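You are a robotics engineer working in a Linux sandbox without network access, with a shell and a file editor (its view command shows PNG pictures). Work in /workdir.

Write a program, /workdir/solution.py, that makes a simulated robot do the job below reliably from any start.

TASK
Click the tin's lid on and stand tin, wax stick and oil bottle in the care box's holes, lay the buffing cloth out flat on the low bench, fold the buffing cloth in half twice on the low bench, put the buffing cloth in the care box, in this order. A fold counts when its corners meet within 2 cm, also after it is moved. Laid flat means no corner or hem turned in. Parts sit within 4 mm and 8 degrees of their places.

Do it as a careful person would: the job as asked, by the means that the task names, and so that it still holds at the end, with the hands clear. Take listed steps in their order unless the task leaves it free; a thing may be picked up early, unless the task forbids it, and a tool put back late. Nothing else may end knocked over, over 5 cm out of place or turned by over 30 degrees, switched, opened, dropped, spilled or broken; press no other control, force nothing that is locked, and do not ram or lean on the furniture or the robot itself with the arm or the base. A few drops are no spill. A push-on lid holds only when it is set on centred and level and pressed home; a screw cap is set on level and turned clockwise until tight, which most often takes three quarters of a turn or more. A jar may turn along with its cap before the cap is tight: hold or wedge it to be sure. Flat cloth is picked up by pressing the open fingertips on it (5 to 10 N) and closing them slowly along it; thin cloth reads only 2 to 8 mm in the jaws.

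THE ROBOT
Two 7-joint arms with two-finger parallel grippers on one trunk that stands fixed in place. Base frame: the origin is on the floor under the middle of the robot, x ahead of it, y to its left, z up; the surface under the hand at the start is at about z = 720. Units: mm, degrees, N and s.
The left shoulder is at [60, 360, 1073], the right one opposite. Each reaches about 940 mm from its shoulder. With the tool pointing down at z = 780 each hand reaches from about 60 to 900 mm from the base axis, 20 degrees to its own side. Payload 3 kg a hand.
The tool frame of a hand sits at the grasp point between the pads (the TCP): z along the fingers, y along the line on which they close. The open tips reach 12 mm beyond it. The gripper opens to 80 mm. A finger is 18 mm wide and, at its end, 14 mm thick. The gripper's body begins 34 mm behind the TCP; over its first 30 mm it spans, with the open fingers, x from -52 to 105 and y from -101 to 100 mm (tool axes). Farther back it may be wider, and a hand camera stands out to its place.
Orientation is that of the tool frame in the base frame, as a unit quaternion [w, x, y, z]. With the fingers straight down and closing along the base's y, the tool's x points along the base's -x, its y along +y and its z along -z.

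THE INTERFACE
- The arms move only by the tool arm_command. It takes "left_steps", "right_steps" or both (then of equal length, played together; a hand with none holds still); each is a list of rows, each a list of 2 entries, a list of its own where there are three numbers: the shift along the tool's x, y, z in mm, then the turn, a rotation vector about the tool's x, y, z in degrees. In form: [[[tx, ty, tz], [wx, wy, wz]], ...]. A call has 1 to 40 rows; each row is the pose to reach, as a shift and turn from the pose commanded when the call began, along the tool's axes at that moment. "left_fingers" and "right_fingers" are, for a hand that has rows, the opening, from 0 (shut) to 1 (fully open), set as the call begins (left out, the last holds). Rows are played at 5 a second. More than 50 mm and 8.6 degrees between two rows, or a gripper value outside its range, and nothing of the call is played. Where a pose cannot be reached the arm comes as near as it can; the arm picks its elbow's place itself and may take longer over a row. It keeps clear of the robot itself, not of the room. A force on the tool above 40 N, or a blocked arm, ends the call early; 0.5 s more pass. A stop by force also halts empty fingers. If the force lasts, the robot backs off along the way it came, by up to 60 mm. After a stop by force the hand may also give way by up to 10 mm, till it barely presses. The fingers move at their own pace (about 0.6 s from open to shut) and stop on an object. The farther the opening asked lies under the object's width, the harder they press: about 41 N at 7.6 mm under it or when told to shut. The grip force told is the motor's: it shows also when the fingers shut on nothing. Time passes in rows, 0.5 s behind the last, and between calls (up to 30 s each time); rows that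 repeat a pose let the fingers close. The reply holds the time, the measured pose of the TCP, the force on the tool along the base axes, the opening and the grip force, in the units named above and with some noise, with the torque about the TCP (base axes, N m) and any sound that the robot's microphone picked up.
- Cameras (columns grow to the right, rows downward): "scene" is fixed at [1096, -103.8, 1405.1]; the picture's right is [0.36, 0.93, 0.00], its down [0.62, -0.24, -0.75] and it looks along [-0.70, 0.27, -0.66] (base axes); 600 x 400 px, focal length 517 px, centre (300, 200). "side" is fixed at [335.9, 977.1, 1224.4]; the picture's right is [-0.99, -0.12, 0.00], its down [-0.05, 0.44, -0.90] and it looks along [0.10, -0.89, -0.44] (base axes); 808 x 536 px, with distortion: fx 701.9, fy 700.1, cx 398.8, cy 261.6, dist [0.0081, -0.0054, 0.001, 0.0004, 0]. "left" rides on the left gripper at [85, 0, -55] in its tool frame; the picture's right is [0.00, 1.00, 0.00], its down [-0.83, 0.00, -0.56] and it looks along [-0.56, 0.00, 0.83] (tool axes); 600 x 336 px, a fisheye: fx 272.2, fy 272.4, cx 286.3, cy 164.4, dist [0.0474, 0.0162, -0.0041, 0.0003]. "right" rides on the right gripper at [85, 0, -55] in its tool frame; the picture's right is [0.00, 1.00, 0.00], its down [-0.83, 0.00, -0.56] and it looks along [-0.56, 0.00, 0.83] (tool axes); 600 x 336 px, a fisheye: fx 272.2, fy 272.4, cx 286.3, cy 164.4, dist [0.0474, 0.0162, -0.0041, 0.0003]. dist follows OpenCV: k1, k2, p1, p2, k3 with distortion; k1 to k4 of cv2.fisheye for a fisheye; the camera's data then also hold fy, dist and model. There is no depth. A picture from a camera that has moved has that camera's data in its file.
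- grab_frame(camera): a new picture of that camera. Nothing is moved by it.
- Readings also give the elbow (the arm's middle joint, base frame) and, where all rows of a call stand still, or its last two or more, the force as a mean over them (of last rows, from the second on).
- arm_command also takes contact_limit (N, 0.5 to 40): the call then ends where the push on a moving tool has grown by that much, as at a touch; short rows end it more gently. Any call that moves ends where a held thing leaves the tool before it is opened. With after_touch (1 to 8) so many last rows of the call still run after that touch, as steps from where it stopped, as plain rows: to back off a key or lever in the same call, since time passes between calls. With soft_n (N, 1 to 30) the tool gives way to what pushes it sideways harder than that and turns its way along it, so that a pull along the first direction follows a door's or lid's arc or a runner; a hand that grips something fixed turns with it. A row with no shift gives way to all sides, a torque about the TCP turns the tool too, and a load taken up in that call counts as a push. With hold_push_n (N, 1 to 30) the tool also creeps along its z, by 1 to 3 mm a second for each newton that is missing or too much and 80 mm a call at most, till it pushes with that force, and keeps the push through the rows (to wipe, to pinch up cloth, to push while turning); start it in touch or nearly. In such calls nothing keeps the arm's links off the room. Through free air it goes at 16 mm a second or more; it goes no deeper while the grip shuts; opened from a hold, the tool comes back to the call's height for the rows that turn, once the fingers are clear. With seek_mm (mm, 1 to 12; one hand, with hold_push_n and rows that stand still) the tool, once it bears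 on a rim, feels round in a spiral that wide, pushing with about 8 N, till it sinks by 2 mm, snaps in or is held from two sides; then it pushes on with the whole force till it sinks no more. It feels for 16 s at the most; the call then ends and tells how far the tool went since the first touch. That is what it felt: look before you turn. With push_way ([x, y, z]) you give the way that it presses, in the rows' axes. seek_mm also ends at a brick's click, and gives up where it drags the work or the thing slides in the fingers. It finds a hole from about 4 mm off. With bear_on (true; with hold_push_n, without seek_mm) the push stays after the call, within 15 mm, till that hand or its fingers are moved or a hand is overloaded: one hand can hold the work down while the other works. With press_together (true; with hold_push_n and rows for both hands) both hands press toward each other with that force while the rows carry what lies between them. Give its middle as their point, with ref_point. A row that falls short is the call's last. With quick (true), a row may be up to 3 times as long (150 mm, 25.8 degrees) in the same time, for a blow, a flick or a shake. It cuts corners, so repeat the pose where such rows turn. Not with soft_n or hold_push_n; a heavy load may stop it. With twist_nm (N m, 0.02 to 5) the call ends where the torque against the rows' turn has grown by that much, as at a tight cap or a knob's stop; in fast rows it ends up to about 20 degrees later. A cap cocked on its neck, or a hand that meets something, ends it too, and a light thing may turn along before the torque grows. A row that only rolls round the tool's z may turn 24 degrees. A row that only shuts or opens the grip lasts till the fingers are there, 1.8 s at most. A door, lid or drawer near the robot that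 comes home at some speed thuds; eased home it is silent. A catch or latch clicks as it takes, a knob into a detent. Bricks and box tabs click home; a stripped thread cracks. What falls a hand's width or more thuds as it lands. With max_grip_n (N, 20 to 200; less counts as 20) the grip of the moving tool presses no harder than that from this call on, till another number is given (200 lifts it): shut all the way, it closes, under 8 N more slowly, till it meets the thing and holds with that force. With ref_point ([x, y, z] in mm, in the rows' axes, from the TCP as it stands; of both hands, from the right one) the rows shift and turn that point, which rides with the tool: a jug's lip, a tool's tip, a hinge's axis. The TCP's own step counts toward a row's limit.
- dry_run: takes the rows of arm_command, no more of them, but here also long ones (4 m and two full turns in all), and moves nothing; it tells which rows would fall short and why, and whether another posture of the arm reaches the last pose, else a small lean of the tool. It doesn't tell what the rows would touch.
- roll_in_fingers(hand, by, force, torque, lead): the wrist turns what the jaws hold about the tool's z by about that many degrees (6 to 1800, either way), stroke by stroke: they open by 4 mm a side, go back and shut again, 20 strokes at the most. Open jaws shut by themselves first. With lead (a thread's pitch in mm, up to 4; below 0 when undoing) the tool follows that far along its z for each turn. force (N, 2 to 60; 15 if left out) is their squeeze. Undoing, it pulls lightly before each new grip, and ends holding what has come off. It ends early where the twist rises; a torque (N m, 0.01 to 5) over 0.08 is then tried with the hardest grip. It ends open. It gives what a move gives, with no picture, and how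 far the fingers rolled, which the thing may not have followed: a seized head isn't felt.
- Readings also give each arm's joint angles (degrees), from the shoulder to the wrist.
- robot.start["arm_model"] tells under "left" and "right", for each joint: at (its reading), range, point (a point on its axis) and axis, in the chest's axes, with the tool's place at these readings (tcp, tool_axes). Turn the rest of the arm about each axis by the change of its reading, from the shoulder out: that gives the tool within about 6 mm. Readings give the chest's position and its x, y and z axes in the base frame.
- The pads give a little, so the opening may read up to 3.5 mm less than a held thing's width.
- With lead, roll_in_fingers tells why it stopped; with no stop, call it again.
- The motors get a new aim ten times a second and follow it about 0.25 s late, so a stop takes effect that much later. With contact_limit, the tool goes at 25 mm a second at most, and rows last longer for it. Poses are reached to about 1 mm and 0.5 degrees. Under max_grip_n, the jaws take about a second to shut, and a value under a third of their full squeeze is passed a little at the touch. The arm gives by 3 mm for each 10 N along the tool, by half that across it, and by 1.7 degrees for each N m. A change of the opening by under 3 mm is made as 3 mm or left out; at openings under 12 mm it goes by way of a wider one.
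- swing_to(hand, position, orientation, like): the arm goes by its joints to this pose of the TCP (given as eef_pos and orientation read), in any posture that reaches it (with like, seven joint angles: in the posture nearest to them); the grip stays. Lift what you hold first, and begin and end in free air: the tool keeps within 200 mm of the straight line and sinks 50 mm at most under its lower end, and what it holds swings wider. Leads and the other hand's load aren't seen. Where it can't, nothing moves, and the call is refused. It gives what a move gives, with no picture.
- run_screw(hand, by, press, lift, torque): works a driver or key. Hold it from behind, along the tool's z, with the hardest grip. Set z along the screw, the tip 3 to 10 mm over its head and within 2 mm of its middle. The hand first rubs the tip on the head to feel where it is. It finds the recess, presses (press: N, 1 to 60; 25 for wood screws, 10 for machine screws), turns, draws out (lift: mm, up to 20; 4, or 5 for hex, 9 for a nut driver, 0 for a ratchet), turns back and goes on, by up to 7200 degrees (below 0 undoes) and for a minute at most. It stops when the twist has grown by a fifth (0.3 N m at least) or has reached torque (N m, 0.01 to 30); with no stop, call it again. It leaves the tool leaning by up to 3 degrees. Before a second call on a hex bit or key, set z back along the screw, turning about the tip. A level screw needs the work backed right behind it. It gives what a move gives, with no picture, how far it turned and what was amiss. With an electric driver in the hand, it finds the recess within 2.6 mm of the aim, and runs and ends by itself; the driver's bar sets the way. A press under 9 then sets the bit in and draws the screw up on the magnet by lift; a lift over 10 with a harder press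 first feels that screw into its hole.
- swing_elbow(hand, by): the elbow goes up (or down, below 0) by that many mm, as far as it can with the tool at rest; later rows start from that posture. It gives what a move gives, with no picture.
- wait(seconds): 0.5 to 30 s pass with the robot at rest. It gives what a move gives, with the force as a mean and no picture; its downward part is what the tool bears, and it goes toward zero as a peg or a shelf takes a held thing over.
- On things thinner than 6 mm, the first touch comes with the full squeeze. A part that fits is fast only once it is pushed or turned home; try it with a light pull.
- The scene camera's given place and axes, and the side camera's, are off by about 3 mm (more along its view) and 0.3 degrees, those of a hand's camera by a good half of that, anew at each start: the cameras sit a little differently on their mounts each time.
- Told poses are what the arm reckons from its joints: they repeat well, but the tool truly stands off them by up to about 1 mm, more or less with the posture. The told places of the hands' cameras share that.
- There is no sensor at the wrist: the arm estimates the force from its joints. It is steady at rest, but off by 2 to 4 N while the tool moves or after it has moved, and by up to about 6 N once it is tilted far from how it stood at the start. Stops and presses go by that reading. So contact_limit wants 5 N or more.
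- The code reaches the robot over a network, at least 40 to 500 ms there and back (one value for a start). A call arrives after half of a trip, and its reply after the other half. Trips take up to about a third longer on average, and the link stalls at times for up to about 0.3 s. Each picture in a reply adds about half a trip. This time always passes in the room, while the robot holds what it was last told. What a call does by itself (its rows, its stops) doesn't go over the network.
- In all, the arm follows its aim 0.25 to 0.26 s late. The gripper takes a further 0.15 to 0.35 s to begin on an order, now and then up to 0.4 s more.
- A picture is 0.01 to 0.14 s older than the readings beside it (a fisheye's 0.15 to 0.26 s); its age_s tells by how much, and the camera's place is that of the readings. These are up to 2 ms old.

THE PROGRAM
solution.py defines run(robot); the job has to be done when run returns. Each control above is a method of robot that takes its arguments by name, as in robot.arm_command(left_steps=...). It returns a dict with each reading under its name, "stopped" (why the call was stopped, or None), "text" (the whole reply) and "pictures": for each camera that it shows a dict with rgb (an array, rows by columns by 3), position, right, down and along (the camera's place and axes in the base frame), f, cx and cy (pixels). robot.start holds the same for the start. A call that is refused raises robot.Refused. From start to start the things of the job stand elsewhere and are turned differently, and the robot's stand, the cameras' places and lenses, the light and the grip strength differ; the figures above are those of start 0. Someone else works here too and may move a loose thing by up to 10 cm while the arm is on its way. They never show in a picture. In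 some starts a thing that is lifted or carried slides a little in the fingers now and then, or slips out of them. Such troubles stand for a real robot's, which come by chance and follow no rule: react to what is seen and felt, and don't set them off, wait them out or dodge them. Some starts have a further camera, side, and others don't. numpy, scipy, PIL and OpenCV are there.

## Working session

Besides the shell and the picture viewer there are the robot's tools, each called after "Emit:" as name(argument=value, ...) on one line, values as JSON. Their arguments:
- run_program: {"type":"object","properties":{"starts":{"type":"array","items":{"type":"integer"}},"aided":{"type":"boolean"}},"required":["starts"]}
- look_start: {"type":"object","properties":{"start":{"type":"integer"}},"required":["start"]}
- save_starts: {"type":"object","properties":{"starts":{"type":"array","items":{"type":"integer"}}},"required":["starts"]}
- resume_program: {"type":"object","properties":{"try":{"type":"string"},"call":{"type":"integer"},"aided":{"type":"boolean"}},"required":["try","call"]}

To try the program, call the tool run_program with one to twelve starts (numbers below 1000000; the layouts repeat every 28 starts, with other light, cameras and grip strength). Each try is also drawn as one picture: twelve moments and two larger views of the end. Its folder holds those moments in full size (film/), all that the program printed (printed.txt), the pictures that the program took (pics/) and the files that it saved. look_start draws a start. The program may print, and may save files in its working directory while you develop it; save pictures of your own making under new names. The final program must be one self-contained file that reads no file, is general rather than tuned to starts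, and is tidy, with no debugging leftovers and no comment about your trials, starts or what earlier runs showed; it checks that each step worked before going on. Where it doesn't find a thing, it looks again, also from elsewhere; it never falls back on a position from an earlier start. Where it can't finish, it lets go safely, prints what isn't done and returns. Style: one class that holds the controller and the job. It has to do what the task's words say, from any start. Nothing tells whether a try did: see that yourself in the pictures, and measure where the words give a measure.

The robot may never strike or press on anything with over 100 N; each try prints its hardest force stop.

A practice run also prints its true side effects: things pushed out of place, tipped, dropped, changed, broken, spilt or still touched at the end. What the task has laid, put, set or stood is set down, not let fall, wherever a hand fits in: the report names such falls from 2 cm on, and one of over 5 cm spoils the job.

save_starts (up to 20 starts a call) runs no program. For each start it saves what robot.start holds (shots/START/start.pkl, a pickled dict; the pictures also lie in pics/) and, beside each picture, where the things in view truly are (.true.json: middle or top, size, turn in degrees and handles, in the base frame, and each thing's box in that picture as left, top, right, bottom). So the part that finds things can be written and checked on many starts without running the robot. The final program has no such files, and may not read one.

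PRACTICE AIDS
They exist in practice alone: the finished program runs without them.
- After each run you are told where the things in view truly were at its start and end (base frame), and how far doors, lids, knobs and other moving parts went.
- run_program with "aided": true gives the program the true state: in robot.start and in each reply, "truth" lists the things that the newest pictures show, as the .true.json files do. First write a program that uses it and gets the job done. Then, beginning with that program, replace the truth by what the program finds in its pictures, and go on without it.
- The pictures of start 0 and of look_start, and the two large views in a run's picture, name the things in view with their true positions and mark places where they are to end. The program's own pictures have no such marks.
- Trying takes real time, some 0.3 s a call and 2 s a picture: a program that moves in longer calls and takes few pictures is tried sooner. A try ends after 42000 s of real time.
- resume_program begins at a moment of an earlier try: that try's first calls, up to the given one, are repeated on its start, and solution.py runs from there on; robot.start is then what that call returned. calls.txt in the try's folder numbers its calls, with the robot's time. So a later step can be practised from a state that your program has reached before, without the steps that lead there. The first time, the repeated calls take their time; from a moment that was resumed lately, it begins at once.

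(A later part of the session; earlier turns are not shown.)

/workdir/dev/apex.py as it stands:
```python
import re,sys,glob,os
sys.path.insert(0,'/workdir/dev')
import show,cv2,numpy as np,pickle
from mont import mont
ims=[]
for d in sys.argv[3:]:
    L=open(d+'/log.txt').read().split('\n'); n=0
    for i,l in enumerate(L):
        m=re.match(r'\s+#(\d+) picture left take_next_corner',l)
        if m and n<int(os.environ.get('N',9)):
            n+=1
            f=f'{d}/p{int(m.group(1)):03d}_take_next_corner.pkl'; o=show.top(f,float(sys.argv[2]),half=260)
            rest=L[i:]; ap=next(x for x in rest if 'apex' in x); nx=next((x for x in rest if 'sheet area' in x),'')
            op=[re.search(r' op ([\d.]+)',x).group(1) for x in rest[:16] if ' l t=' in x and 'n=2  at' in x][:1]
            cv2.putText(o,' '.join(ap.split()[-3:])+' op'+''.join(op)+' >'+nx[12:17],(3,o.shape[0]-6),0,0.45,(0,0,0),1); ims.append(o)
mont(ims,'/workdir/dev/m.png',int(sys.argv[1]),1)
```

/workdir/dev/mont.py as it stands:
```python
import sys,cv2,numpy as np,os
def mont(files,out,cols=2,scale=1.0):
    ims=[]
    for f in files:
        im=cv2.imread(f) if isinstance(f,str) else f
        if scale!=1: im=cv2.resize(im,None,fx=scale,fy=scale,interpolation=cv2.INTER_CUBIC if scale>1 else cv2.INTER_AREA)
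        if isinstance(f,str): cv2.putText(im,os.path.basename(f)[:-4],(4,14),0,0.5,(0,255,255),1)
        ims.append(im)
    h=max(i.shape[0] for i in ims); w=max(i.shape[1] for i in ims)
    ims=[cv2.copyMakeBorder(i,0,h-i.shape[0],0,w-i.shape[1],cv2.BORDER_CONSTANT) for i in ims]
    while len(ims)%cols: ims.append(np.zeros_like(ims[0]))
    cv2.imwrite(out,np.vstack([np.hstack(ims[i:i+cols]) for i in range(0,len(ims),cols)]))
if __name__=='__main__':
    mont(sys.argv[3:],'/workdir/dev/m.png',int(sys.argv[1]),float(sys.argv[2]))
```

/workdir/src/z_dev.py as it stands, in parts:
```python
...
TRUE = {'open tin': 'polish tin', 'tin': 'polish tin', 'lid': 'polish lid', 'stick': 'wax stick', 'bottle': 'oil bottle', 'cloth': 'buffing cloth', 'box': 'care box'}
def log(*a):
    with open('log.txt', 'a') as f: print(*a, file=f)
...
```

Emit:
run_program(starts=[140,142,143,145,146,148,149,151,152,157,160,162], aided=true)

```text
start 140: the program ran to its end; ended at 591 s after 299 calls; force stops 3, the hardest at 40 N; side effects: none; picture: runs/015_start140/film.png
truly, at the start (base frame, mm): polish tin middle [378.0, 172.0, 754.0], turned -50.0 degrees; wax stick middle [545.0, 138.0, 768.0], turned -82.0 degrees; oil bottle middle [600.0, 138.0, 783.0], turned -90.0 degrees; polish lid middle [488.0, 138.0, 743.0], turned -90.0 degrees; buffing cloth middle [473.0, 325.0, 741.0], its own corners [[433.0, 428.0, 721.0], [475.0, 312.0, 721.0], [546.0, 234.0, 721.0], [396.0, 324.0, 721.0]], 22% lying open; low bench top [633.0, 340.0, 720.0], turned -90.0 degrees; care box top [500.0, -119.0, 743.0], turned -90.0 degrees; care box middle [500.0, -80.0, 757.0], turned -90.0 degrees; care kit board middle [500.0, -30.0, 735.0], turned -90.0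 degrees
truly, at the end (base frame, mm): polish tin middle [434.0, 35.0, 760.0], turned -158.0 degrees; wax stick middle [510.0, 36.0, 774.0], turned -90.0 degrees; oil bottle middle [571.0, 35.0, 789.0], turned -90.0 degrees; polish lid middle [434.0, 35.0, 775.0], turned -104.0 degrees; buffing cloth middle [540.0, 278.0, 734.0], its own corners [[560.0, 239.0, 734.0], [363.0, 218.0, 722.0], [601.0, 258.0, 751.0], [708.0, 317.0, 730.0]], 42% lying open; low bench top [633.0, 340.0, 720.0], turned -90.0 degrees; care box top [500.0, -119.0, 743.0], turned -90.0 degrees; care box middle [500.0, -80.0, 757.0], turned -90.0 degrees; care kit board middle [500.0, -30.0, 735.0], turned -90.0 degrees
truly, parts that move: first castor wheel turns from 0 (shut) to 360 (open) degrees: -0 at the start, -0 to -0 on the way, -0 at the end; first castor fork turns from 0 (shut) to 360 (open) degrees: 0 at the start, 0 to 0 on the way, 0 at the end

start 142: the program ran to its end; ended at 526 s after 305 calls; force stops 2, the hardest at 40 N; side effects: none; picture: runs/015_start142/film.png
truly, at the start (base frame, mm): polish tin middle [387.0, 305.0, 747.0], turned 119.0 degrees; wax stick middle [545.0, 238.0, 768.0], turned -82.0 degrees; oil bottle middle [600.0, 238.0, 783.0], turned -90.0 degrees; polish lid middle [488.0, 238.0, 743.0], turned -90.0 degrees; buffing cloth middle [499.0, 516.0, 742.0], its own corners [[466.0, 627.0, 721.0], [498.0, 487.0, 721.0], [589.0, 458.0, 774.0], [418.0, 545.0, 721.0]], 18% lying open; low bench top [633.0, 440.0, 720.0], turned -90.0 degrees; care box top [500.0, -19.0, 743.0], turned -90.0 degrees; care box middle [500.0, 20.0, 757.0], turned -90.0 degrees; care kit board middle [500.0, 70.0, 735.0],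 turned -90.0 degrees
truly, at the end (base frame, mm): polish tin middle [435.0, 135.0, 760.0], turned 81.0 degrees; wax stick middle [511.0, 136.0, 774.0], turned -90.0 degrees; oil bottle middle [571.0, 137.0, 789.0], turned -93.0 degrees; polish lid middle [435.0, 135.0, 775.0], turned -106.0 degrees; buffing cloth middle [494.0, 487.0, 723.0], its own corners [[669.0, 658.0, 721.0], [664.0, 311.0, 721.0], [338.0, 308.0, 721.0], [328.0, 659.0, 721.0]], 95% lying open; low bench top [633.0, 440.0, 720.0], turned -90.0 degrees; care box top [500.0, -19.0, 743.0], turned -90.0 degrees; care box middle [500.0, 20.0, 757.0], turned -90.0 degrees; care kit board middle [500.0, 70.0, 735.0], turned -90.0 degrees
truly, parts that move: first castor wheel turns from 0 (shut) to 360 (open) degrees: -0 at the start, -0 to -0 on the way, -0 at the end; first castor fork turns from 0 (shut) to 360 (open) degrees: 0 at the start, 0 to 0 on the way, 0 at the end

start 143: the program ran to its end; ended at 660 s after 345 calls; force stops 1, the hardest at 56 N; side effects: none; picture: runs/015_start143/film.png
truly, at the start (base frame, mm): polish tin middle [410.0, 188.0, 754.0], turned -90.0 degrees; wax stick middle [322.0, 234.0, 730.0], turned 25.0 degrees; oil bottle middle [600.0, 188.0, 783.0], turned -90.0 degrees; polish lid middle [488.0, 188.0, 743.0], turned -90.0 degrees; buffing cloth middle [558.0, 426.0, 739.0], its own corners [[560.0, 554.0, 735.0], [554.0, 419.0, 721.0], [558.0, 301.0, 721.0], [495.0, 477.0, 721.0]], 27% lying open; low bench top [632.0, 390.0, 720.0], turned -90.0 degrees; care box top [500.0, -69.0, 743.0], turned -90.0 degrees; care box middle [500.0, -30.0, 757.0], turned -90.0 degrees; care kit board middle [500.0, 20.0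, 735.0], turned -90.0 degrees
truly, at the end (base frame, mm): polish tin middle [436.0, 74.0, 760.0], turned -89.0 degrees; wax stick middle [510.0, 76.0, 774.0], turned 91.0 degrees; oil bottle middle [572.0, 78.0, 789.0], turned -89.0 degrees; polish lid middle [436.0, 74.0, 775.0], turned -92.0 degrees; buffing cloth middle [506.0, -70.0, 750.0], its own corners [[571.0, 18.0, 744.0], [568.0, 33.0, 745.0], [573.0, 20.0, 747.0], [567.0, 18.0, 753.0]], 24% lying open; low bench top [632.0, 390.0, 720.0], turned -90.0 degrees; care box top [504.0, -79.0, 743.0], turned -89.0 degrees; care box middle [503.0, -40.0, 757.0], turned -89.0 degrees; care kit board middle [502.0, 10.0, 735.0], turned -89.0 degrees
truly, parts that move: first castor wheel turns from 0 (shut) to 360 (open) degrees: -0 at the start, -0 to -0 on the way, -0 at the end; first castor fork turns from 0 (shut) to 360 (open) degrees: 0 at the start, 0 to 0 on the way, 0 at the end

start 145: the program ran to its end; ended at 549 s after 278 calls; force stops 0; side effects: none; picture: runs/015_start145/film.png
truly, at the start (base frame, mm): polish tin middle [360.0, 38.0, 754.0], turned -90.0 degrees; wax stick middle [495.0, 38.0, 768.0], turned -82.0 degrees; oil bottle middle [550.0, 38.0, 783.0], turned -90.0 degrees; polish lid middle [438.0, 38.0, 743.0], turned -90.0 degrees; buffing cloth middle [526.0, 285.0, 745.0], its own corners [[498.0, 404.0, 721.0], [531.0, 267.0, 721.0], [600.0, 194.0, 723.0], [431.0, 278.0, 721.0]], 19% lying open; low bench top [583.0, 240.0, 720.0], turned -90.0 degrees; care box top [450.0, -219.0, 743.0], turned -90.0 degrees; care box middle [450.0, -180.0, 757.0], turned -90.0 degrees; care kit board middle [450.0, -130.0, 735.0], turned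 -90.0 degrees; folded orange t-shirt middle [470.0, 711.0, 749.0], turned -89.0 degrees; folded orange t-shirt middle [476.0, 703.0, 729.0], turned -91.0 degrees
truly, at the end (base frame, mm): polish tin middle [386.0, -78.0, 760.0], turned -100.0 degrees; wax stick middle [462.0, -77.0, 774.0], turned -90.0 degrees; oil bottle middle [522.0, -76.0, 789.0], turned -89.0 degrees; polish lid middle [386.0, -78.0, 775.0], turned -108.0 degrees; buffing cloth middle [444.0, -224.0, 752.0], its own corners [[497.0, -117.0, 744.0], [521.0, -145.0, 754.0], [527.0, -172.0, 751.0], [538.0, -194.0, 759.0]], 26% lying open; low bench top [583.0, 240.0, 720.0], turned -90.0 degrees; care box top [453.0, -231.0, 743.0], turned -89.0 degrees; care box middle [453.0, -192.0, 757.0], turned -89.0 degrees; care kit board middle [452.0, -142.0, 735.0], turned -89.0 degrees
truly, parts that move: first castor fork turns from 0 (shut) to 360 (open) degrees: 0 at the start, 0 to 0 on the way, 0 at the end; first castor wheel turns from 0 (shut) to 360 (open) degrees: -0 at the start, -0 to -0 on the way, -0 at the end

start 146: the program ran to its end; ended at 533 s after 267 calls; force stops 0; side effects: none; picture: runs/015_start146/film.png
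truly, at the start (base frame, mm): polish tin middle [396.0, 135.0, 754.0], turned 100.0 degrees; wax stick middle [545.0, 88.0, 768.0], turned -82.0 degrees; oil bottle middle [600.0, 88.0, 783.0], turned -90.0 degrees; polish lid middle [488.0, 88.0, 743.0], turned -90.0 degrees; buffing cloth middle [485.0, 311.0, 738.0], its own corners [[448.0, 430.0, 721.0], [479.0, 294.0, 721.0], [560.0, 192.0, 721.0], [391.0, 324.0, 721.0]], 25% lying open; low bench top [633.0, 290.0, 720.0], turned -90.0 degrees; care box top [500.0, -169.0, 743.0], turned -90.0 degrees; care box middle [500.0, -130.0, 757.0], turned -90.0 degrees; care kit board middle [500.0, -80.0, 735.0], turned -90.0 degrees
truly, at the end (base frame, mm): polish tin middle [437.0, -26.0, 760.0], turned -25.0 degrees; wax stick middle [512.0, -22.0, 774.0], turned -89.0 degrees; oil bottle middle [572.0, -21.0, 789.0], turned -89.0 degrees; polish lid middle [437.0, -26.0, 775.0], turned -107.0 degrees; buffing cloth middle [497.0, -164.0, 747.0], its own corners [[567.0, -76.0, 744.0], [592.0, -89.0, 744.0], [594.0, -92.0, 745.0], [590.0, -86.0, 752.0]], 27% lying open; low bench top [633.0, 290.0, 720.0], turned -90.0 degrees; care box top [505.0, -178.0, 743.0], turned -89.0 degrees; care box middle [504.0, -139.0, 757.0], turned -89.0 degrees
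truly, parts that move: first castor wheel turns from 0 (shut) to 360 (open) degrees: -0 at the start, -0 to -0 on the way, -0 at the end; first castor fork turns from 0 (shut) to 360 (open) degrees: 0 at the start, 0 to 0 on the way, 0 at the end

start 148: the program ran to its end; ended at 634 s after 275 calls; force stops 1, the hardest at 40 N; side effects: none; picture: runs/015_start148/film.png
truly, at the start (base frame, mm): polish tin middle [360.0, 188.0, 754.0], turned -90.0 degrees; wax stick middle [495.0, 188.0, 768.0], turned -82.0 degrees; oil bottle middle [550.0, 188.0, 783.0], turned -90.0 degrees; polish lid middle [438.0, 188.0, 743.0], turned -90.0 degrees; buffing cloth middle [530.0, 415.0, 745.0], its own corners [[518.0, 526.0, 721.0], [538.0, 404.0, 721.0], [570.0, 290.0, 722.0], [439.0, 441.0, 721.0]], 17% lying open; low bench top [582.0, 390.0, 720.0], turned -90.0 degrees; care box top [450.0, -69.0, 743.0], turned -90.0 degrees; care box middle [450.0, -30.0, 757.0], turned -90.0 degrees; care kit board middle [450.0, 20.0, 735.0], turned -90.0 degrees
truly, at the end (base frame, mm): polish tin middle [389.0, 85.0, 760.0], turned -108.0 degrees; wax stick middle [463.0, 85.0, 774.0], turned -90.0 degrees; oil bottle middle [524.0, 85.0, 789.0], turned -91.0 degrees; polish lid middle [389.0, 85.0, 775.0], turned -109.0 degrees; buffing cloth middle [490.0, 355.0, 734.0], its own corners [[427.0, 233.0, 721.0], [580.0, 391.0, 721.0], [521.0, 275.0, 727.0], [298.0, 300.0, 726.0]], 37% lying open; low bench top [582.0, 390.0, 720.0], turned -90.0 degrees; care box top [451.0, -70.0, 743.0], turned -90.0 degrees; care box middle [451.0, -31.0, 757.0], turned -90.0 degrees; care kit board middle [452.0, 19.0, 735.0], turned -91.0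 degrees
truly, parts that move: first castor wheel turns from 0 (shut) to 360 (open) degrees: -0 at the start, -0 to -0 on the way, -0 at the end; first castor fork turns from 0 (shut) to 360 (open) degrees: 0 at the start, 0 to 0 on the way, 0 at the end

start 149: the program crashed; ended at 307 s after 156 calls; force stops 0; side effects: care cloth is still touched; picture: runs/015_start149/film.png
truly, at the start (base frame, mm): polish tin middle [341.0, 258.0, 754.0], turned -16.0 degrees; wax stick middle [495.0, 238.0, 768.0], turned -82.0 degrees; oil bottle middle [550.0, 238.0, 783.0], turned -90.0 degrees; polish lid middle [438.0, 238.0, 743.0], turned -90.0 degrees; buffing cloth middle [447.0, 422.0, 740.0], its own corners [[417.0, 558.0, 721.0], [459.0, 417.0, 721.0], [501.0, 314.0, 721.0], [376.0, 438.0, 721.0]], 26% lying open; low bench top [582.0, 440.0, 720.0], turned -90.0 degrees; care box top [450.0, -19.0, 743.0], turned -90.0 degrees; care box middle [450.0, 20.0, 757.0], turned -90.0 degrees; care kit board middle [450.0, 70.0, 735.0], turned -90.0 degrees
truly, at the end (base frame, mm): polish tin middle [385.0, 135.0, 760.0], turned -44.0 degrees; wax stick middle [460.0, 136.0, 774.0], turned -90.0 degrees; oil bottle middle [521.0, 136.0, 789.0], turned -90.0 degrees; polish lid middle [385.0, 135.0, 775.0], turned -108.0 degrees; buffing cloth middle [371.0, 451.0, 757.0], its own corners [[338.0, 573.0, 721.0], [373.0, 313.0, 877.0], [547.0, 345.0, 721.0], [442.0, 494.0, 722.0]], 43% lying open; low bench top [582.0, 440.0, 720.0], turned -90.0 degrees; care box top [450.0, -19.0, 743.0], turned -90.0 degrees; care kit board middle [450.0, 70.0, 735.0], turned -90.0 degrees; care box middle [450.0, 20.0, 757.0], turned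 -90.0 degrees; folded orange t-shirt middle [470.0, 911.0, 749.0], turned -89.0 degrees; folded orange t-shirt middle [476.0, 903.0, 729.0], turned -91.0 degrees
truly, parts that move: first castor wheel turns from 0 (shut) to 360 (open) degrees: -0 at the start, -0 to -0 on the way, -0 at the end; first castor fork turns from 0 (shut) to 360 (open) degrees: 0 at the start, 0 to 0 on the way, 0 at the end
or hand, path in paths.items()}, fingers, **options)
           ~~~~~~~~~^^^^^^^^^^^^^^^^^^^^^^^^^^^^^^^^^^^^^^^^^^^^^^^^^^^^^^^^^^^^^^^^^^^^^^^^^^^^^^^^^^^^^^^^^
  File "solution.py", line 522, in play
    raise RuntimeError(stopped or 'an arm fell short')
RuntimeError: an arm fell short

During handling of the above exception, another exception occurred:

Traceback (most recent call last):
  File "solution.py", line 1442, in run
    corners = job.flatten(handle)
  File "solution.py", line 1304, in flatten
    handle = self.drop_cloth()
  File "solution.py", line 1141, in drop_cloth
    self.move({hand: self.reaching(hand, at(position, max(position[2], 980)), azimuth(self.aim[hand][1][:, 0])),
    ~~~~~~~~~^^^^^^^^^^^^^^^^^^^^^^^^^^^^^^^^^^^^^^^^^^^^^^^^^^^^^^^^^^^^^^^^^^^^^^^^^^^^^^^^^^^^^^^^^^^^^^^^^^^
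  File "solution.py", line 533, in move
    return self.play({hand: path[1:] + path[-1:] * rest for hand, path in paths.items()}, fingers, **options)
           ~~~~~~~~~^^^^^^^^^^^^^^^^^^^^^^^^^^^^^^^^^^^^^^^^^^^^^^^^^^^^^^^^^^^^^^^^^^^^^^^^^^^^^^^^^^^^^^^^^
  File "solution.py", line 522, in play
    raise RuntimeError(stopped or 'an arm fell short')
RuntimeError: an arm fell short

During handling of the above exception, another exception occurred:

Traceback (most recent call last):
  File "solution.py", line 1455, in run
    handle = job.drop_cloth()
  File "solution.py", line 1141, in drop_cloth
    self.move({hand: self.reaching(hand, at(position, max(position[2], 980)), azimuth(self.aim[hand][1][:, 0])),
    ~~~~~~~~~^^^^^^^^^^^^^^^^^^^^^^^^^^^^^^^^^^^^^^^^^^^^^^^^^^^^^^^^^^^^^^^^^^^^^^^^^^^^^^^^^^^^^^^^^^^^^^^^^^^
  File "solution.py", line 533, in move
    return self.play({hand: path[1:] + path[-1:] * rest for hand, path in paths.items()}, fingers, **options)
           ~~~~~~~~~^^^^^^^^^^^^^^^^^^^^^^^^^^^^^^^^^^^^^^^^^^^^^^^^^^^^^^^^^^^^^^^^^^^^^^^^^^^^^^^^^^^^^^^^^
  File "solution.py", line 522, in play
    raise RuntimeError(stopped or 'an arm fell short')
RuntimeError: an arm fell short

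start 151: the program ran to its end; ended at 497 s after 274 calls; force stops 0; side effects: none; picture: runs/015_start151/film.png
truly, at the start (base frame, mm): polish tin middle [350.0, 126.0, 754.0], turned 21.0 degrees; wax stick middle [495.0, 88.0, 768.0], turned -82.0 degrees; oil bottle middle [550.0, 88.0, 783.0], turned -90.0 degrees; polish lid middle [438.0, 88.0, 743.0], turned -90.0 degrees; buffing cloth middle [489.0, 269.0, 746.0], its own corners [[442.0, 369.0, 729.0], [496.0, 264.0, 721.0], [560.0, 146.0, 721.0], [393.0, 271.0, 727.0]], 19% lying open; low bench top [583.0, 290.0, 720.0], turned -90.0 degrees; care box top [450.0, -169.0, 743.0], turned -90.0 degrees; care box middle [450.0, -130.0, 757.0], turned -90.0 degrees; care kit board middle [450.0, -80.0, 735.0], turned -90.0 degrees; folded orange t-shirt middle [470.0, 761.0, 749.0], turned -89.0 degrees; folded orange t-shirt middle [476.0, 753.0, 729.0], turned -91.0 degrees
truly, at the end (base frame, mm): polish tin middle [387.0, -26.0, 760.0], turned -88.0 degrees; wax stick middle [462.0, -22.0, 774.0], turned -89.0 degrees; oil bottle middle [522.0, -22.0, 789.0], turned -89.0 degrees; polish lid middle [387.0, -26.0, 775.0], turned -104.0 degrees; buffing cloth middle [451.0, -165.0, 750.0], its own corners [[479.0, -65.0, 744.0], [535.0, -86.0, 744.0], [547.0, -90.0, 745.0], [554.0, -94.0, 748.0]], 26% lying open; low bench top [583.0, 290.0, 720.0], turned -90.0 degrees; care box top [453.0, -179.0, 743.0], turned -89.0 degrees; care box middle [452.0, -140.0, 757.0], turned -89.0 degrees; care kit board middle [452.0, -89.0, 735.0], turned -89.0 degrees
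truly, parts that move: first castor wheel turns from 0 (shut) to 360 (open) degrees: -0 at the start, -0 to -0 on the way, -0 at the end; first castor fork turns from 0 (shut) to 360 (open) degrees: 0 at the start, 0 to 0 on the way, 0 at the end

start 152: the program crashed; ended at 421 s after 235 calls; force stops 0; side effects: care cloth is still touched; picture: runs/015_start152/film.png
truly, at the start (base frame, mm): polish tin middle [343.0, 108.0, 747.0], turned 160.0 degrees; wax stick middle [495.0, 38.0, 768.0], turned -82.0 degrees; oil bottle middle [550.0, 38.0, 783.0], turned -90.0 degrees; polish lid middle [438.0, 38.0, 743.0], turned -90.0 degrees; buffing cloth middle [504.0, 318.0, 746.0], its own corners [[484.0, 436.0, 721.0], [525.0, 320.0, 721.0], [562.0, 200.0, 721.0], [465.0, 312.0, 731.0]], 16% lying open; low bench top [583.0, 240.0, 720.0], turned -90.0 degrees; care box top [450.0, -219.0, 743.0], turned -90.0 degrees; care box middle [450.0, -180.0, 757.0], turned -90.0 degrees; care kit board middle [450.0, -130.0, 735.0], turned -90.0 degrees
truly, at the end (base frame, mm): polish tin middle [385.0, -65.0, 760.0], turned 112.0 degrees; wax stick middle [461.0, -65.0, 774.0], turned -90.0 degrees; oil bottle middle [522.0, -65.0, 789.0], turned -90.0 degrees; polish lid middle [385.0, -65.0, 775.0], turned -111.0 degrees; buffing cloth middle [484.0, 436.0, 1168.0], its own corners [[507.0, 432.0, 972.0], [505.0, 370.0, 1009.0], [498.0, 488.0, 1224.0], [510.0, 472.0, 1160.0]], 10% lying open; low bench top [583.0, 240.0, 720.0], turned -90.0 degrees; care box top [450.0, -219.0, 743.0], turned -90.0 degrees; care kit board middle [450.0, -130.0, 735.0], turned -90.0 degrees; care box middle [450.0, -180.0, 757.0], turned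 -90.0 degrees
truly, parts that move: first castor wheel turns from 0 (shut) to 360 (open) degrees: -0 at the start, -0 to -0 on the way, -0 at the end; first castor fork turns from 0 (shut) to 360 (open) degrees: 0 at the start, 0 to 0 on the way, 0 at the end
n.py", line 1442, in run
    corners = job.flatten(handle)
  File "solution.py", line 1304, in flatten
    handle = self.drop_cloth()
  File "solution.py", line 1147, in drop_cloth
    self.withdraw_right()
    ~~~~~~~~~~~~~~~~~~~^^
  File "solution.py", line 1127, in withdraw_right
    self.move({'right': self.reaching('right', at(position, max(position[2], 890)), azimuth(axes[:, 0])),
    ~~~~~~~~~^^^^^^^^^^^^^^^^^^^^^^^^^^^^^^^^^^^^^^^^^^^^^^^^^^^^^^^^^^^^^^^^^^^^^^^^^^^^^^^^^^^^^^^^^^^^
               'left': (at(left + aside, max(left[2], 890)), turned)}, {'right': apart}, {'right': (away, tool(260))})
               ^^^^^^^^^^^^^^^^^^^^^^^^^^^^^^^^^^^^^^^^^^^^^^^^^^^^^^^^^^^^^^^^^^^^^^^^^^^^^^^^^^^^^^^^^^^^^^^^^^^^^^^
  File "solution.py", line 533, in move
    return self.play({hand: path[1:] + path[-1:] * rest for hand, path in paths.items()}, fingers, **options)
           ~~~~~~~~~^^^^^^^^^^^^^^^^^^^^^^^^^^^^^^^^^^^^^^^^^^^^^^^^^^^^^^^^^^^^^^^^^^^^^^^^^^^^^^^^^^^^^^^^^
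  File "solution.py", line 522, in play
    raise RuntimeError(stopped or 'an arm fell short')
RuntimeError: an arm fell short

During handling of the above exception, another exception occurred:

Traceback (most recent call last):
  File "solution.py", line 1455, in run
    handle = job.drop_cloth()
  File "solution.py", line 1147, in drop_cloth
    self.withdraw_right()
    ~~~~~~~~~~~~~~~~~~~^^
  File "solution.py", line 1127, in withdraw_right
    self.move({'right': self.reaching('right', at(position, max(position[2], 890)), azimuth(axes[:, 0])),
    ~~~~~~~~~^^^^^^^^^^^^^^^^^^^^^^^^^^^^^^^^^^^^^^^^^^^^^^^^^^^^^^^^^^^^^^^^^^^^^^^^^^^^^^^^^^^^^^^^^^^^
  File "solution.py", line 533, in move
    return self.play({hand: path[1:] + path[-1:] * rest for hand, path in paths.items()}, fingers, **options)
           ~~~~~~~~~^^^^^^^^^^^^^^^^^^^^^^^^^^^^^^^^^^^^^^^^^^^^^^^^^^^^^^^^^^^^^^^^^^^^^^^^^^^^^^^^^^^^^^^^^
  File "solution.py", line 522, in play
    raise RuntimeError(stopped or 'an arm fell short')
RuntimeError: an arm fell short

start 157: the program crashed; ended at 386 s after 217 calls; force stops 1, the hardest at 40 N; side effects: care cloth is still touched; picture: runs/015_start157/film.png
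truly, at the start (base frame, mm): polish tin middle [407.0, 68.0, 754.0], turned -90.0 degrees; wax stick middle [545.0, 38.0, 768.0], turned -82.0 degrees; oil bottle middle [600.0, 38.0, 783.0], turned -90.0 degrees; polish lid middle [488.0, 38.0, 743.0], turned -90.0 degrees; buffing cloth middle [485.0, 270.0, 738.0], its own corners [[451.0, 365.0, 721.0], [489.0, 250.0, 721.0], [615.0, 134.0, 721.0], [400.0, 308.0, 721.0]], 27% lying open; low bench top [633.0, 240.0, 720.0], turned -90.0 degrees; care box top [500.0, -219.0, 743.0], turned -90.0 degrees; care box middle [500.0, -180.0, 757.0], turned -90.0 degrees; care kit board middle [500.0, -130.0, 735.0], turned -90.0 degrees; folded orange t-shirt middle [520.0, 711.0, 749.0], turned -89.0 degrees; folded orange t-shirt middle [526.0, 703.0, 729.0], turned -91.0 degrees
truly, at the end (base frame, mm): polish tin middle [436.0, -65.0, 760.0], turned 153.0 degrees; wax stick middle [510.0, -63.0, 774.0], turned -90.0 degrees; oil bottle middle [572.0, -63.0, 789.0], turned -90.0 degrees; polish lid middle [436.0, -65.0, 775.0], turned -112.0 degrees; buffing cloth middle [494.0, 329.0, 1198.0], its own corners [[507.0, 385.0, 1170.0], [493.0, 356.0, 1259.0], [542.0, 366.0, 1046.0], [472.0, 261.0, 1002.0]], 13% lying open; low bench top [633.0, 240.0, 720.0], turned -90.0 degrees; care box top [501.0, -219.0, 743.0], turned -90.0 degrees; care kit board middle [500.0, -130.0, 735.0], turned -90.0 degrees; care box middle [501.0, -180.0, 757.0], turned -90.0 degrees
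truly, parts that move: first castor wheel turns from 0 (shut) to 360 (open) degrees: -0 at the start, -0 to -0 on the way, -0 at the end; first castor fork turns from 0 (shut) to 360 (open) degrees: 0 at the start, 0 to 0 on the way, 0 at the end
n.py", line 1442, in run
    corners = job.flatten(handle)
  File "solution.py", line 1304, in flatten
    handle = self.drop_cloth()
  File "solution.py", line 1147, in drop_cloth
    self.withdraw_right()
    ~~~~~~~~~~~~~~~~~~~^^
  File "solution.py", line 1127, in withdraw_right
    self.move({'right': self.reaching('right', at(position, max(position[2], 890)), azimuth(axes[:, 0])),
    ~~~~~~~~~^^^^^^^^^^^^^^^^^^^^^^^^^^^^^^^^^^^^^^^^^^^^^^^^^^^^^^^^^^^^^^^^^^^^^^^^^^^^^^^^^^^^^^^^^^^^
               'left': (at(left + aside, max(left[2], 890)), turned)}, {'right': apart}, {'right': (away, tool(260))})
               ^^^^^^^^^^^^^^^^^^^^^^^^^^^^^^^^^^^^^^^^^^^^^^^^^^^^^^^^^^^^^^^^^^^^^^^^^^^^^^^^^^^^^^^^^^^^^^^^^^^^^^^
  File "solution.py", line 533, in move
    return self.play({hand: path[1:] + path[-1:] * rest for hand, path in paths.items()}, fingers, **options)
           ~~~~~~~~~^^^^^^^^^^^^^^^^^^^^^^^^^^^^^^^^^^^^^^^^^^^^^^^^^^^^^^^^^^^^^^^^^^^^^^^^^^^^^^^^^^^^^^^^^
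  File "solution.py", line 522, in play
    raise RuntimeError(stopped or 'an arm fell short')
RuntimeError: an arm fell short

During handling of the above exception, another exception occurred:

Traceback (most recent call last):
  File "solution.py", line 1455, in run
    handle = job.drop_cloth()
  File "solution.py", line 1147, in drop_cloth
    self.withdraw_right()
    ~~~~~~~~~~~~~~~~~~~^^
  File "solution.py", line 1127, in withdraw_right
    self.move({'right': self.reaching('right', at(position, max(position[2], 890)), azimuth(axes[:, 0])),
    ~~~~~~~~~^^^^^^^^^^^^^^^^^^^^^^^^^^^^^^^^^^^^^^^^^^^^^^^^^^^^^^^^^^^^^^^^^^^^^^^^^^^^^^^^^^^^^^^^^^^^
  File "solution.py", line 533, in move
    return self.play({hand: path[1:] + path[-1:] * rest for hand, path in paths.items()}, fingers, **options)
           ~~~~~~~~~^^^^^^^^^^^^^^^^^^^^^^^^^^^^^^^^^^^^^^^^^^^^^^^^^^^^^^^^^^^^^^^^^^^^^^^^^^^^^^^^^^^^^^^^^
  File "solution.py", line 522, in play
    raise RuntimeError(stopped or 'an arm fell short')
RuntimeError: an arm fell short

start 160: the program ran to its end; ended at 590 s after 321 calls; force stops 3, the hardest at 40 N; side effects: none; picture: runs/015_start160/film.png
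truly, at the start (base frame, mm): polish tin middle [410.0, 188.0, 754.0], turned -90.0 degrees; wax stick middle [320.0, 192.0, 730.0], turned -139.0 degrees; oil bottle middle [600.0, 188.0, 783.0], turned -90.0 degrees; polish lid middle [488.0, 188.0, 743.0], turned -90.0 degrees; buffing cloth middle [559.0, 348.0, 743.0], its own corners [[529.0, 470.0, 727.0], [572.0, 335.0, 721.0], [631.0, 250.0, 766.0], [504.0, 351.0, 721.0]], 19% lying open; low bench top [633.0, 390.0, 720.0], turned -90.0 degrees; care box top [500.0, -69.0, 743.0], turned -90.0 degrees; care box middle [500.0, -30.0, 757.0], turned -90.0 degrees; care kit board middle [500.0, 20.0, 735.0], turned -90.0 degrees
truly, at the end (base frame, mm): polish tin middle [436.0, 87.0, 760.0], turned -108.0 degrees; wax stick middle [510.0, 86.0, 774.0], turned -90.0 degrees; oil bottle middle [571.0, 86.0, 789.0], turned -90.0 degrees; polish lid middle [436.0, 87.0, 775.0], turned -108.0 degrees; buffing cloth middle [558.0, 439.0, 732.0], its own corners [[397.0, 550.0, 721.0], [507.0, 372.0, 721.0], [569.0, 275.0, 722.0], [594.0, 599.0, 722.0]], 40% lying open; low bench top [633.0, 390.0, 720.0], turned -90.0 degrees; care box top [500.0, -69.0, 743.0], turned -90.0 degrees; care box middle [500.0, -30.0, 757.0], turned -90.0 degrees; care kit board middle [500.0, 20.0, 735.0], turned -90.0 degrees
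truly, parts that move: first castor wheel turns from 0 (shut) to 360 (open) degrees: -0 at the start, -0 to -0 on the way, -0 at the end; first castor fork turns from 0 (shut) to 360 (open) degrees: 0 at the start, 0 to 0 on the way, 0 at the end

start 162: the program ran to its end; ended at 558 s after 315 calls; force stops 0; side effects: none; picture: runs/015_start162/film.png
truly, at the start (base frame, mm): polish tin middle [300.0, 46.0, 748.0], turned -30.0 degrees; wax stick middle [495.0, 38.0, 768.0], turned -82.0 degrees; oil bottle middle [550.0, 38.0, 783.0], turned -90.0 degrees; polish lid middle [438.0, 38.0, 743.0], turned -90.0 degrees; buffing cloth middle [521.0, 255.0, 736.0], its own corners [[509.0, 401.0, 723.0], [531.0, 249.0, 721.0], [625.0, 105.0, 721.0], [460.0, 233.0, 722.0]], 29% lying open; low bench top [582.0, 240.0, 720.0], turned -90.0 degrees; care box top [450.0, -219.0, 743.0], turned -90.0 degrees; care box middle [450.0, -180.0, 757.0], turned -90.0 degrees; care kit board middle [450.0, -130.0, 735.0], turned -90.0 degrees
truly, at the end (base frame, mm): polish tin middle [386.0, -65.0, 760.0], turned -156.0 degrees; wax stick middle [461.0, -64.0, 774.0], turned -90.0 degrees; oil bottle middle [522.0, -64.0, 789.0], turned -90.0 degrees; polish lid middle [386.0, -65.0, 775.0], turned -112.0 degrees; buffing cloth middle [574.0, 173.0, 730.0], its own corners [[631.0, 180.0, 721.0], [658.0, 149.0, 728.0], [342.0, 173.0, 763.0], [635.0, 210.0, 721.0]], 28% lying open; low bench top [582.0, 240.0, 720.0], turned -90.0 degrees; care box top [450.0, -219.0, 743.0], turned -90.0 degrees; care box middle [450.0, -180.0, 757.0], turned -90.0 degrees; care kit board middle [450.0, -130.0, 735.0], turned -90.0 degrees
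truly, parts that move: first castor wheel turns from 0 (shut) to 360 (open) degrees: -0 at the start, -0 to -0 on the way, -0 at the end; first castor fork turns from 0 (shut) to 360 (open) degrees: 0 at the start, 0 to 0 on the way, 0 at the end
```

```bash
cd /workdir; cat > dev/story.sh <<'EOF'
#!/bin/bash
for d in "$@"; do echo "== $d $(head -1 $d/log.txt | cut -c9-)"; grep -E "sheet|ERROR|apex|FATAL|  == " $d/log.txt | sed -e 's/TRUE open/T/' -e 's/  sheet area/ s/' -e 's/ top [0-9]*//' -e 's/ diag.*\] z/ z/' | cut -c1-140; done
EOF
chmod +x dev/story.sh; dev/story.sh runs/015_*
```

```text
== runs/015_start140 {'shake': 0, 'w2': 40, 'inset': 0, 'w3': 40, 'margin': 8}
 s 0.21 [195. 152. 246.  74.] stray 38 [] T 0.22 sides [123, 105, 175, 110] z [1, 1, 1, 1]
ERROR the cloth was missed
 s 0.22 [193. 166. 241.  81.] stray 33 ['miss'] T 0.23 sides [136, 103, 178, 126] z [1, 1, 1, 1]
ERROR an arm fell short
 s 0.19 [ 99. 163. 166. 135.] stray 24 [] T 0.18 sides [16, 17, 117, 116] z [1, 1, 4, 1]
    apex [558. 413. 722.] from held 258 length 310
 s 0.58 [290. 237. 329. 254.] stray 37 ['out'] T 0.58 sides [254, 217, 331, 262] z [1, 1, 6, 9]
ERROR stopped in row 1 (left hand): the force on the tool passed its limit at 40 N (the readings are from after the stop); the commanded pos
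 s 0.25 [ 56. 311.  78. 323.] stray 34 [] T 0.25 sides [64, 287, 88, 231] z [8, 11, 1, 1]
    apex [499. 356. 722.] from held 174 length 214
ERROR no neighbouring corner came out
 s 0.29 [ 20. 338. 152. 333.] stray 38 [] T 0.29 sides [48, 139, 322, 278] z [14, 1, 1, 2]
    apex [467. 292. 722.] from held 107 length 276
ERROR no neighbouring corner came out
 s 0.43 [ 40. 358.  63. 404.] stray 99 [] T 0.42 sides [198, 243, 124, 167] z [14, 2, 31, 10]
FATAL time
== runs/015_start142 {'shake': 1, 'w2': 40, 'inset': -5, 'w3': 40, 'margin': 8}
 s 0.17 [174. 189.  86. 152.] stray 33 [] T 0.18 sides [144, 109, 199, 95] z [1, 1, 54, 1]
ERROR the cloth was missed
 s 0.18 [159. 191. 116. 146.] stray 35 ['miss'] T 0.19 sides [145, 106, 195, 101] z [1, 1, 1, 1]
    apex [596. 471. 722.] from held 272 length 424
 s 0.51 [359. 212. 279. 122.] stray 52 ['out'] T 0.51 sides [334, 153, 307, 65] z [17, 5, 13, 1]
    apex [417. 405. 722.] from held 94 length 300
ERROR no neighbouring corner came out
 s 0.31 [ 77. 290. 150. 234.] stray 61 [] T 0.30 sides [245, 37, 109, 164] z [14, 15, 3, 28]
    apex [524. 501. 722.] from held 238 length 390
 s 0.58 [339. 185. 356. 202.] stray 20 ['out'] T 0.58 sides [338, 134, 346, 134] z [7, 9, 1, 1]
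 s 0.95 [346. 334. 344. 322.] stray 8 ['in'] T 0.95 sides [347, 326, 351, 341] z [1, 1, 1, 1]
FATAL time
== runs/015_start143 {'shake': 0, 'w2': 56, 'inset': 8, 'w3': 40, 'margin': 8}
ERROR the lid has been moved
 s 0.27 [246.  64. 274. 118.] stray 54 [] T 0.27 sides [136, 118, 187, 102] z [15, 1, 1, 1]
    apex [558. 486. 722.] from held 285 length 331
 s 0.67 [346. 241. 348. 216.] stray 13 ['out'] T 0.68 sides [188, 346, 226, 351] z [1, 15, 7, 8]
 s 0.95 [346. 328. 340. 334.] stray 8 ['in'] T 0.94 sides [340, 346, 332, 352] z [1, 1, 1, 5]
 s 1.00 [354. 346. 342. 348.] stray 5 ['smooth'] T 0.99 sides [353, 348, 353, 355] z [1, 1, 1, 5]
  == flat
  == halved [152. 351. 164. 359.] stray 19 area 0.479 T 0.51 sides [3, 350, 8, 352] z [2, 1, 1, 7]
  == quartered [177. 170. 175. 183.] stray 18 area 0.271 T 0.27 sides [13, 26, 7, 21] z [1, 3, 1, 8]
FATAL        ~~~~~~~~~^^^^^^^^^^^^^^^^^^^^^^^^^^^^^^^^^^^^^^^^^^^^^^^^^^^^^^^^^^^^^^^^^^^^^^^^^^^^^^^^^^^^^^^^^
== runs/015_start145 {'shake': 1, 'w2': 56, 'inset': 0, 'w3': 40, 'margin': 8}
 s 0.19 [193.  59. 230. 159.] stray 30 [] T 0.19 sides [141, 100, 189, 143] z [1, 1, 3, 1]
    apex [601. 295. 722.] from held 223 length 235
ERROR no neighbouring corner came out
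 s 0.25 [ 20. 346. 116. 325.] stray 46 [] T 0.26 sides [47, 322, 335, 148] z [1, 1, 12, 5]
    apex [651. 319. 722.] from held 274 length 307
 s 0.67 [341. 232. 342. 220.] stray 13 ['out'] T 0.67 sides [187, 340, 234, 345] z [5, 1, 1, 6]
 s 0.92 [340. 334. 346. 322.] stray 17 ['in'] T 0.91 sides [323, 332, 342, 354] z [1, 1, 1, 1]
 s 1.00 [344. 350. 348. 338.] stray 7 ['smooth'] T 1.00 sides [345, 340, 354, 354] z [1, 1, 1, 1]
  == flat
  == halved [150. 363. 165. 361.] stray 15 area 0.490 T 0.50 sides [24, 345, 12, 357] z [1, 1, 3, 1]
  == quartered [168. 188. 186. 152.] stray 15 area 0.273 T 0.26 sides [46, 41, 25, 30] z [1, 11, 3, 6]
FATAL ^^^^^^^^^^^^
== runs/015_start146 {'shake': 0, 'w2': 40, 'inset': -5, 'w3': 44, 'margin': -4}
 s 0.24 [276.  49. 266.  96.] stray 75 [] T 0.25 sides [139, 130, 214, 120] z [1, 1, 1, 1]
    apex [587. 420. 722.] from held 294 length 319
 s 0.66 [345. 230. 349. 230.] stray 10 ['out'] T 0.66 sides [204, 350, 238, 350] z [1, 12, 3, 5]
 s 0.97 [348. 334. 346. 336.] stray 7 ['in'] T 0.96 sides [340, 349, 340, 354] z [1, 2, 3, 2]
 s 1.01 [352. 350. 348. 352.] stray 4 ['smooth'] T 1.00 sides [356, 351, 353, 356] z [1, 2, 3, 3]
  == flat
  == halved [166. 358. 170. 361.] stray 14 area 0.501 T 0.50 sides [5, 353, 11, 356] z [3, 1, 1, 8]
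  == quartered [182. 183. 176. 185.] stray 3 area 0.274 T 0.26 sides [20, 6, 7, 23] z [1, 1, 2, 8]
FATAL ^^^^^^^^^^^^
 s 0.27 [170. 179. 173. 171.] stray 26 [] T 0.27 sides [28, 4, 10, 26] z [24, 24, 25, 32]
FATAL time
== runs/015_start148 {'shake': 1, 'w2': 40, 'inset': 8, 'w3': 44, 'margin': -4}
 s 0.16 [224.  65. 223.  55.] stray 81 [] T 0.17 sides [124, 118, 200, 116] z [1, 1, 2, 1]
    apex [566. 435. 722.] from held 277 length 319
 s 0.73 [348. 234. 356. 243.] stray 23 ['out'] T 0.72 sides [249, 333, 241, 354] z [1, 19, 34, 1]
 s 0.92 [360. 312. 344. 318.] stray 7 ['in'] T 0.90 sides [310, 350, 307, 352] z [1, 1, 1, 1]
 s 0.20 [101. 276.  50. 265.] stray 55 ['smooth'] T 0.50 sides [347, 323, 295, 264] z [28, 1, 76, 258]
ERROR the cloth was missed
 s 0.29 [ 48. 351. 126. 318.] stray 65 [] T 0.30 sides [44, 94, 275, 252] z [4, 1, 6, 1]
    apex [384. 359. 722.] from held 94 length 257
ERROR no neighbouring corner came out
 s 0.36 [102. 353. 158. 269.] stray 38 [] T 0.37 sides [292, 280, 116, 36] z [15, 1, 30, 9]
    apex [418. 453. 722.] from held 193 length 303
ERROR stopped in row 11 (left hand): the held thing left the tool; the commanded pose is now the measured one
 s 0.37 [175. 373.  37. 291.] stray 42 [] T 0.37 sides [220, 130, 224, 145] z [1, 1, 7, 6]
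FATAL time
== runs/015_start149 {'shake': 0, 'w2': 56, 'inset': 0, 'w3': 44, 'margin': -4}
 s 0.26 [196. 171. 254.  99.] stray 47 [] T 0.26 sides [147, 112, 177, 127] z [1, 1, 1, 1]
    apex [492. 447. 722.] from held 215 length 321
ERROR an arm fell short
FATAL ^^^^^^^^^^^^
== runs/015_start151 {'shake': 1, 'w2': 56, 'inset': -5, 'w3': 44, 'margin': -4}
 s 0.18 [238.  62. 251.  78.] stray 81 [] T 0.19 sides [118, 134, 209, 110] z [9, 1, 1, 7]
    apex [544. 421. 722.] from held 273 length 303
 s 0.68 [352. 222. 358. 230.] stray 10 ['out'] T 0.67 sides [231, 347, 231, 353] z [1, 11, 3, 3]
 s 0.96 [342. 338. 352. 332.] stray 19 ['in'] T 0.94 sides [337, 354, 342, 345] z [1, 1, 1, 3]
 s 1.03 [354. 350. 352. 352.] stray 5 ['smooth'] T 1.00 sides [355, 355, 353, 356] z [1, 1, 1, 3]
  == flat
  == halved [166. 358. 168. 364.] stray 15 area 0.505 T 0.51 sides [5, 356, 6, 355] z [2, 1, 1, 5]
  == quartered [181. 193. 178. 187.] stray 13 area 0.291 T 0.27 sides [42, 8, 5, 39] z [1, 1, 2, 7]
FATAL ^^^^^^^^^^^^
FATAL ^^^^^^^^^^^^
== runs/015_start152 {'shake': 0, 'w2': 40, 'inset': 8, 'w3': 30, 'margin': 8}
 s 0.14 [221.  58. 230.  66.] stray 74 [] T 0.16 sides [123, 126, 149, 126] z [1, 1, 1, 11]
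    apex [659. 281. 722.] from held 255 length 354
 s 0.69 [332. 212. 334. 252.] stray 29 ['out'] T 0.69 sides [329, 256, 309, 185] z [5, 11, 1, 3]
    apex [645. 255. 722.] from held 229 length 371
 s 0.56 [321. 260. 319. 176.] stray 72 ['out'] T 0.57 sides [326, 247, 330, 169] z [3, 18, 4, 11]
ERROR an arm fell short
FATAL ^^^^^^^^^^^^
== runs/015_start157 {'shake': 1, 'w2': 40, 'inset': 0, 'w3': 30, 'margin': 8}
 s 0.27 [206. 143. 293. 114.] stray 42 [] T 0.27 sides [121, 171, 277, 76] z [1, 1, 1, 1]
    apex [519. 208. 722.] from held 104 length 312
ERROR no neighbouring corner came out
 s 0.32 [120. 306. 176. 220.] stray 59 [] T 0.33 sides [291, 191, 137, 153] z [3, 1, 2, 2]
    apex [592. 297. 722.] from held 218 length 306
 s 0.60 [243. 259. 300. 285.] stray 27 ['out'] T 0.60 sides [287, 241, 292, 209] z [5, 1, 2, 1]
ERROR an arm fell short
FATAL ^^^^^^^^^^^^
== runs/015_start160 {'shake': 0, 'w2': 56, 'inset': -5, 'w3': 30, 'margin': 8}
 s 0.19 [186.  81. 202. 139.] stray 45 [] T 0.19 sides [142, 113, 168, 122] z [7, 1, 46, 1]
ERROR an arm fell short
 s 0.25 [ 65. 208. 216. 171.] stray 24 [] T 0.25 sides [110, 134, 99, 151] z [1, 1, 3, 17]
    apex [564. 472. 722.] from held 279 length 368
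 s 0.64 [334. 232. 363. 206.] stray 13 ['out'] T 0.64 sides [336, 215, 344, 205] z [2, 1, 7, 20]
    apex [566. 404. 722.] from held 237 length 336
 s 0.39 [324. 224. 300.  61.] stray 50 ['out'] T 0.40 sides [209, 115, 325, 203] z [1, 1, 2, 2]
FATAL time
== runs/015_start162 {'shake': 1, 'w2': 56, 'inset': 8, 'w3': 30, 'margin': 8}
ERROR stopped in row 6 (left hand): the held thing left the tool; the commanded pose is now the measured one
 s 0.29 [300.  28. 307. 120.] stray 92 [] T 0.29 sides [154, 172, 209, 175] z [3, 1, 1, 2]
ERROR the cloth has slipped out
 s 0.19 [134. 144. 146. 164.] stray 40 [] T 0.20 sides [117, 76, 145, 157] z [1, 1, 1, 2]
    apex [628. 204. 722.] from held 189 length 359
 s 0.78 [319. 256. 334. 304.] stray 33 ['out'] T 0.76 sides [235, 320, 248, 310] z [3, 16, 4, 1]
    apex [670. 268. 722.] from held 257 length 377
 s 0.69 [355. 242. 352. 202.] stray 30 ['out'] T 0.67 sides [214, 300, 229, 332] z [1, 17, 1, 2]
    apex [490. 220. 722.] from held 100 length 378
ERROR no neighbouring corner came out
 s 0.27 [  6. 397. 105. 372.] stray 47 [] T 0.28 sides [42, 319, 298, 30] z [1, 8, 43, 1]
FATAL time
```

```bash
cd /workdir
for s in 140 143 145 149 152 157 160; do echo == $s; grep -B3 -m1 -E "ERROR an arm fell|FATAL  |FATAL \^" runs/015_start$s/log.txt | head -3| sed -e 's/rt=[0-9]* //' -e 's/ F \[[^]]*\]//' -e "s/ hand out of reach, approached as far as the arm can//" | cut -c1-290; done
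```

```text
== 140
     cloth [[431, 354, 1033], [485, 362, 1056], [489, 355, 1080], [452, 268, 1143]] top 1278.0 open 0.13
    tip [ 435.  358. 1032.] miss 11.0
  #139 r t=245.9 n=10  at [ 395.  222. 1072.] err [ -40.2 -138.7   26.9] 19.8 op 80.1 J [-1, 35, 63, 130, -10, -32, -25]  {'right': 'row 3 (row 3: joint 6 at its end (1 is at the shoulder); short by 4.0 mm and 2.0 degrees)'}
== 143
  #339 l t=645.6 n=9  at [444. 175. 889.] err [-0.4  0.5 -0.6] 0.1 op 39.6 J [-71, 7, 94, 151, -14, 31, -55]  
  #340 r t=647.9 n=1 swing at [ 517.  -71. 1001.] err [0.8 0.4 0.7] 0.0 op 40.0 J [10, 4, 22, 125, -2, 51, -46]  
  #341 l t=652.9 n=18  at [517.  11. 894.] err [-41.8  81.8  -5.4] 36.0 op 79.6 J [-29, 69, 79, 104, -51, 81, 34] stopped in row 12 (left hand): the force on the tool passed its limit at 56 N (the readings are from after the stop) (hand on the other arm); the commanded pose is now the meas
== 145
  #272 l t=534.7 n=9  at [393.  17. 890.] err [-0.8 -0.6  0.2] 0.1 op 39.6 J [-23, 16, 66, 141, -26, 35, -26]  
  #273 r t=539.1 n=1 swing at [ 588. -248. 1000.] err [-0.3  0.2 -0.1] 0.2 op 39.9 J [-7, 4, 19, 126, -2, 51, -67]  
  #274 l t=541.7 n=16  at [ 435. -119.  897.] err [-32.1 102.2  -7.2] 39.5 op 79.5 J [9, 35, 46, 107, -20, 55, 24]  {'left': 'row 9 (row 9: the arm would meet the other arm; short by 18.0 mm and 7.0 degrees)'}
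== 149
  #151 l t=299.8 n=2  at [466. 460. 748.] err [-0.5 -0.9 -3. ] 0.2 op 2.7 J [6, 26, -12, 147, 35, 9, -186]  
  #152 l t=302.6 n=13  at [461. 512. 920.] err [  10.6 -100.6 -161.6] 37.3 op 2.7 J [82, 25, -100, 148, 38, 42, -175]  {'right': 'row 6 (row 6: the arm would meet the other arm; short by 26.0 mm and 1.0 degrees)'}
  #152 r t=302.6 n=13  at [347. 328. 907.] err [-102.9    0.9 -174.7] 7.7 op 1.2 J [85, 47, -24, 77, 21, 58, -33]  {'right': 'row 6 (row 6: the arm would meet the other arm; short by 26.0 mm and 1.0 degrees)'}
== 152
     cloth [[496, 269, 972], [490, 205, 1009], [491, 328, 1224], [500, 310, 1160]] top 1359.0 open 0.1
    tip [492. 273. 972.] miss 3.3
  #226 r t=409.3 n=10  at [468. 161. 992.] err [ -24.2 -115.5    6.3] 5.8 op 80.1 J [153, -99, -97, 108, -164, 4, 64]  {'right': 'row 6 (row 6: joint 2, 5 at its end (1 is at the shoulder); short by 11.0 mm and 6.0 degrees)'}
== 157
     cloth [[493, 330, 1170], [480, 302, 1259], [529, 305, 1045], [460, 201, 1003]] top 1385.0 open 0.13
    tip [ 458.  196. 1002.] miss 2.1
  #209 r t=377.2 n=10  at [ 437.   92. 1017.] err [ -21.6 -107.     2.3] 3.3 op 80.0 J [140, -99, -97, 123, -164, 4, 63]  {'right': 'row 6 (row 6: joint 2, 5 at its end (1 is at the shoulder); short by 4.0 mm and 3.0 degrees)'}
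== 160
  #214 picture right catch_lowest_corner 
     cloth [[508, 323, 1114], [460, 418, 989], [483, 362, 1139], [467, 440, 1192]] top 1295.0 open 0.12
  #215 r t=357.9 n=15  at [ 346.  290. 1030.] err [12.5 -3.5  0.5] 4.7 op 80.1 J [119, 38, -49, 108, 85, -4, -47]  {'right': 'row 13 (row 13: the arm would meet the other arm; short by 13.0 mm and 4.0 degrees)'}
```

```bash
cd /workdir; N=4 python dev/apex.py 7 2.0 runs/015_start*
```

```text
(no output)
```

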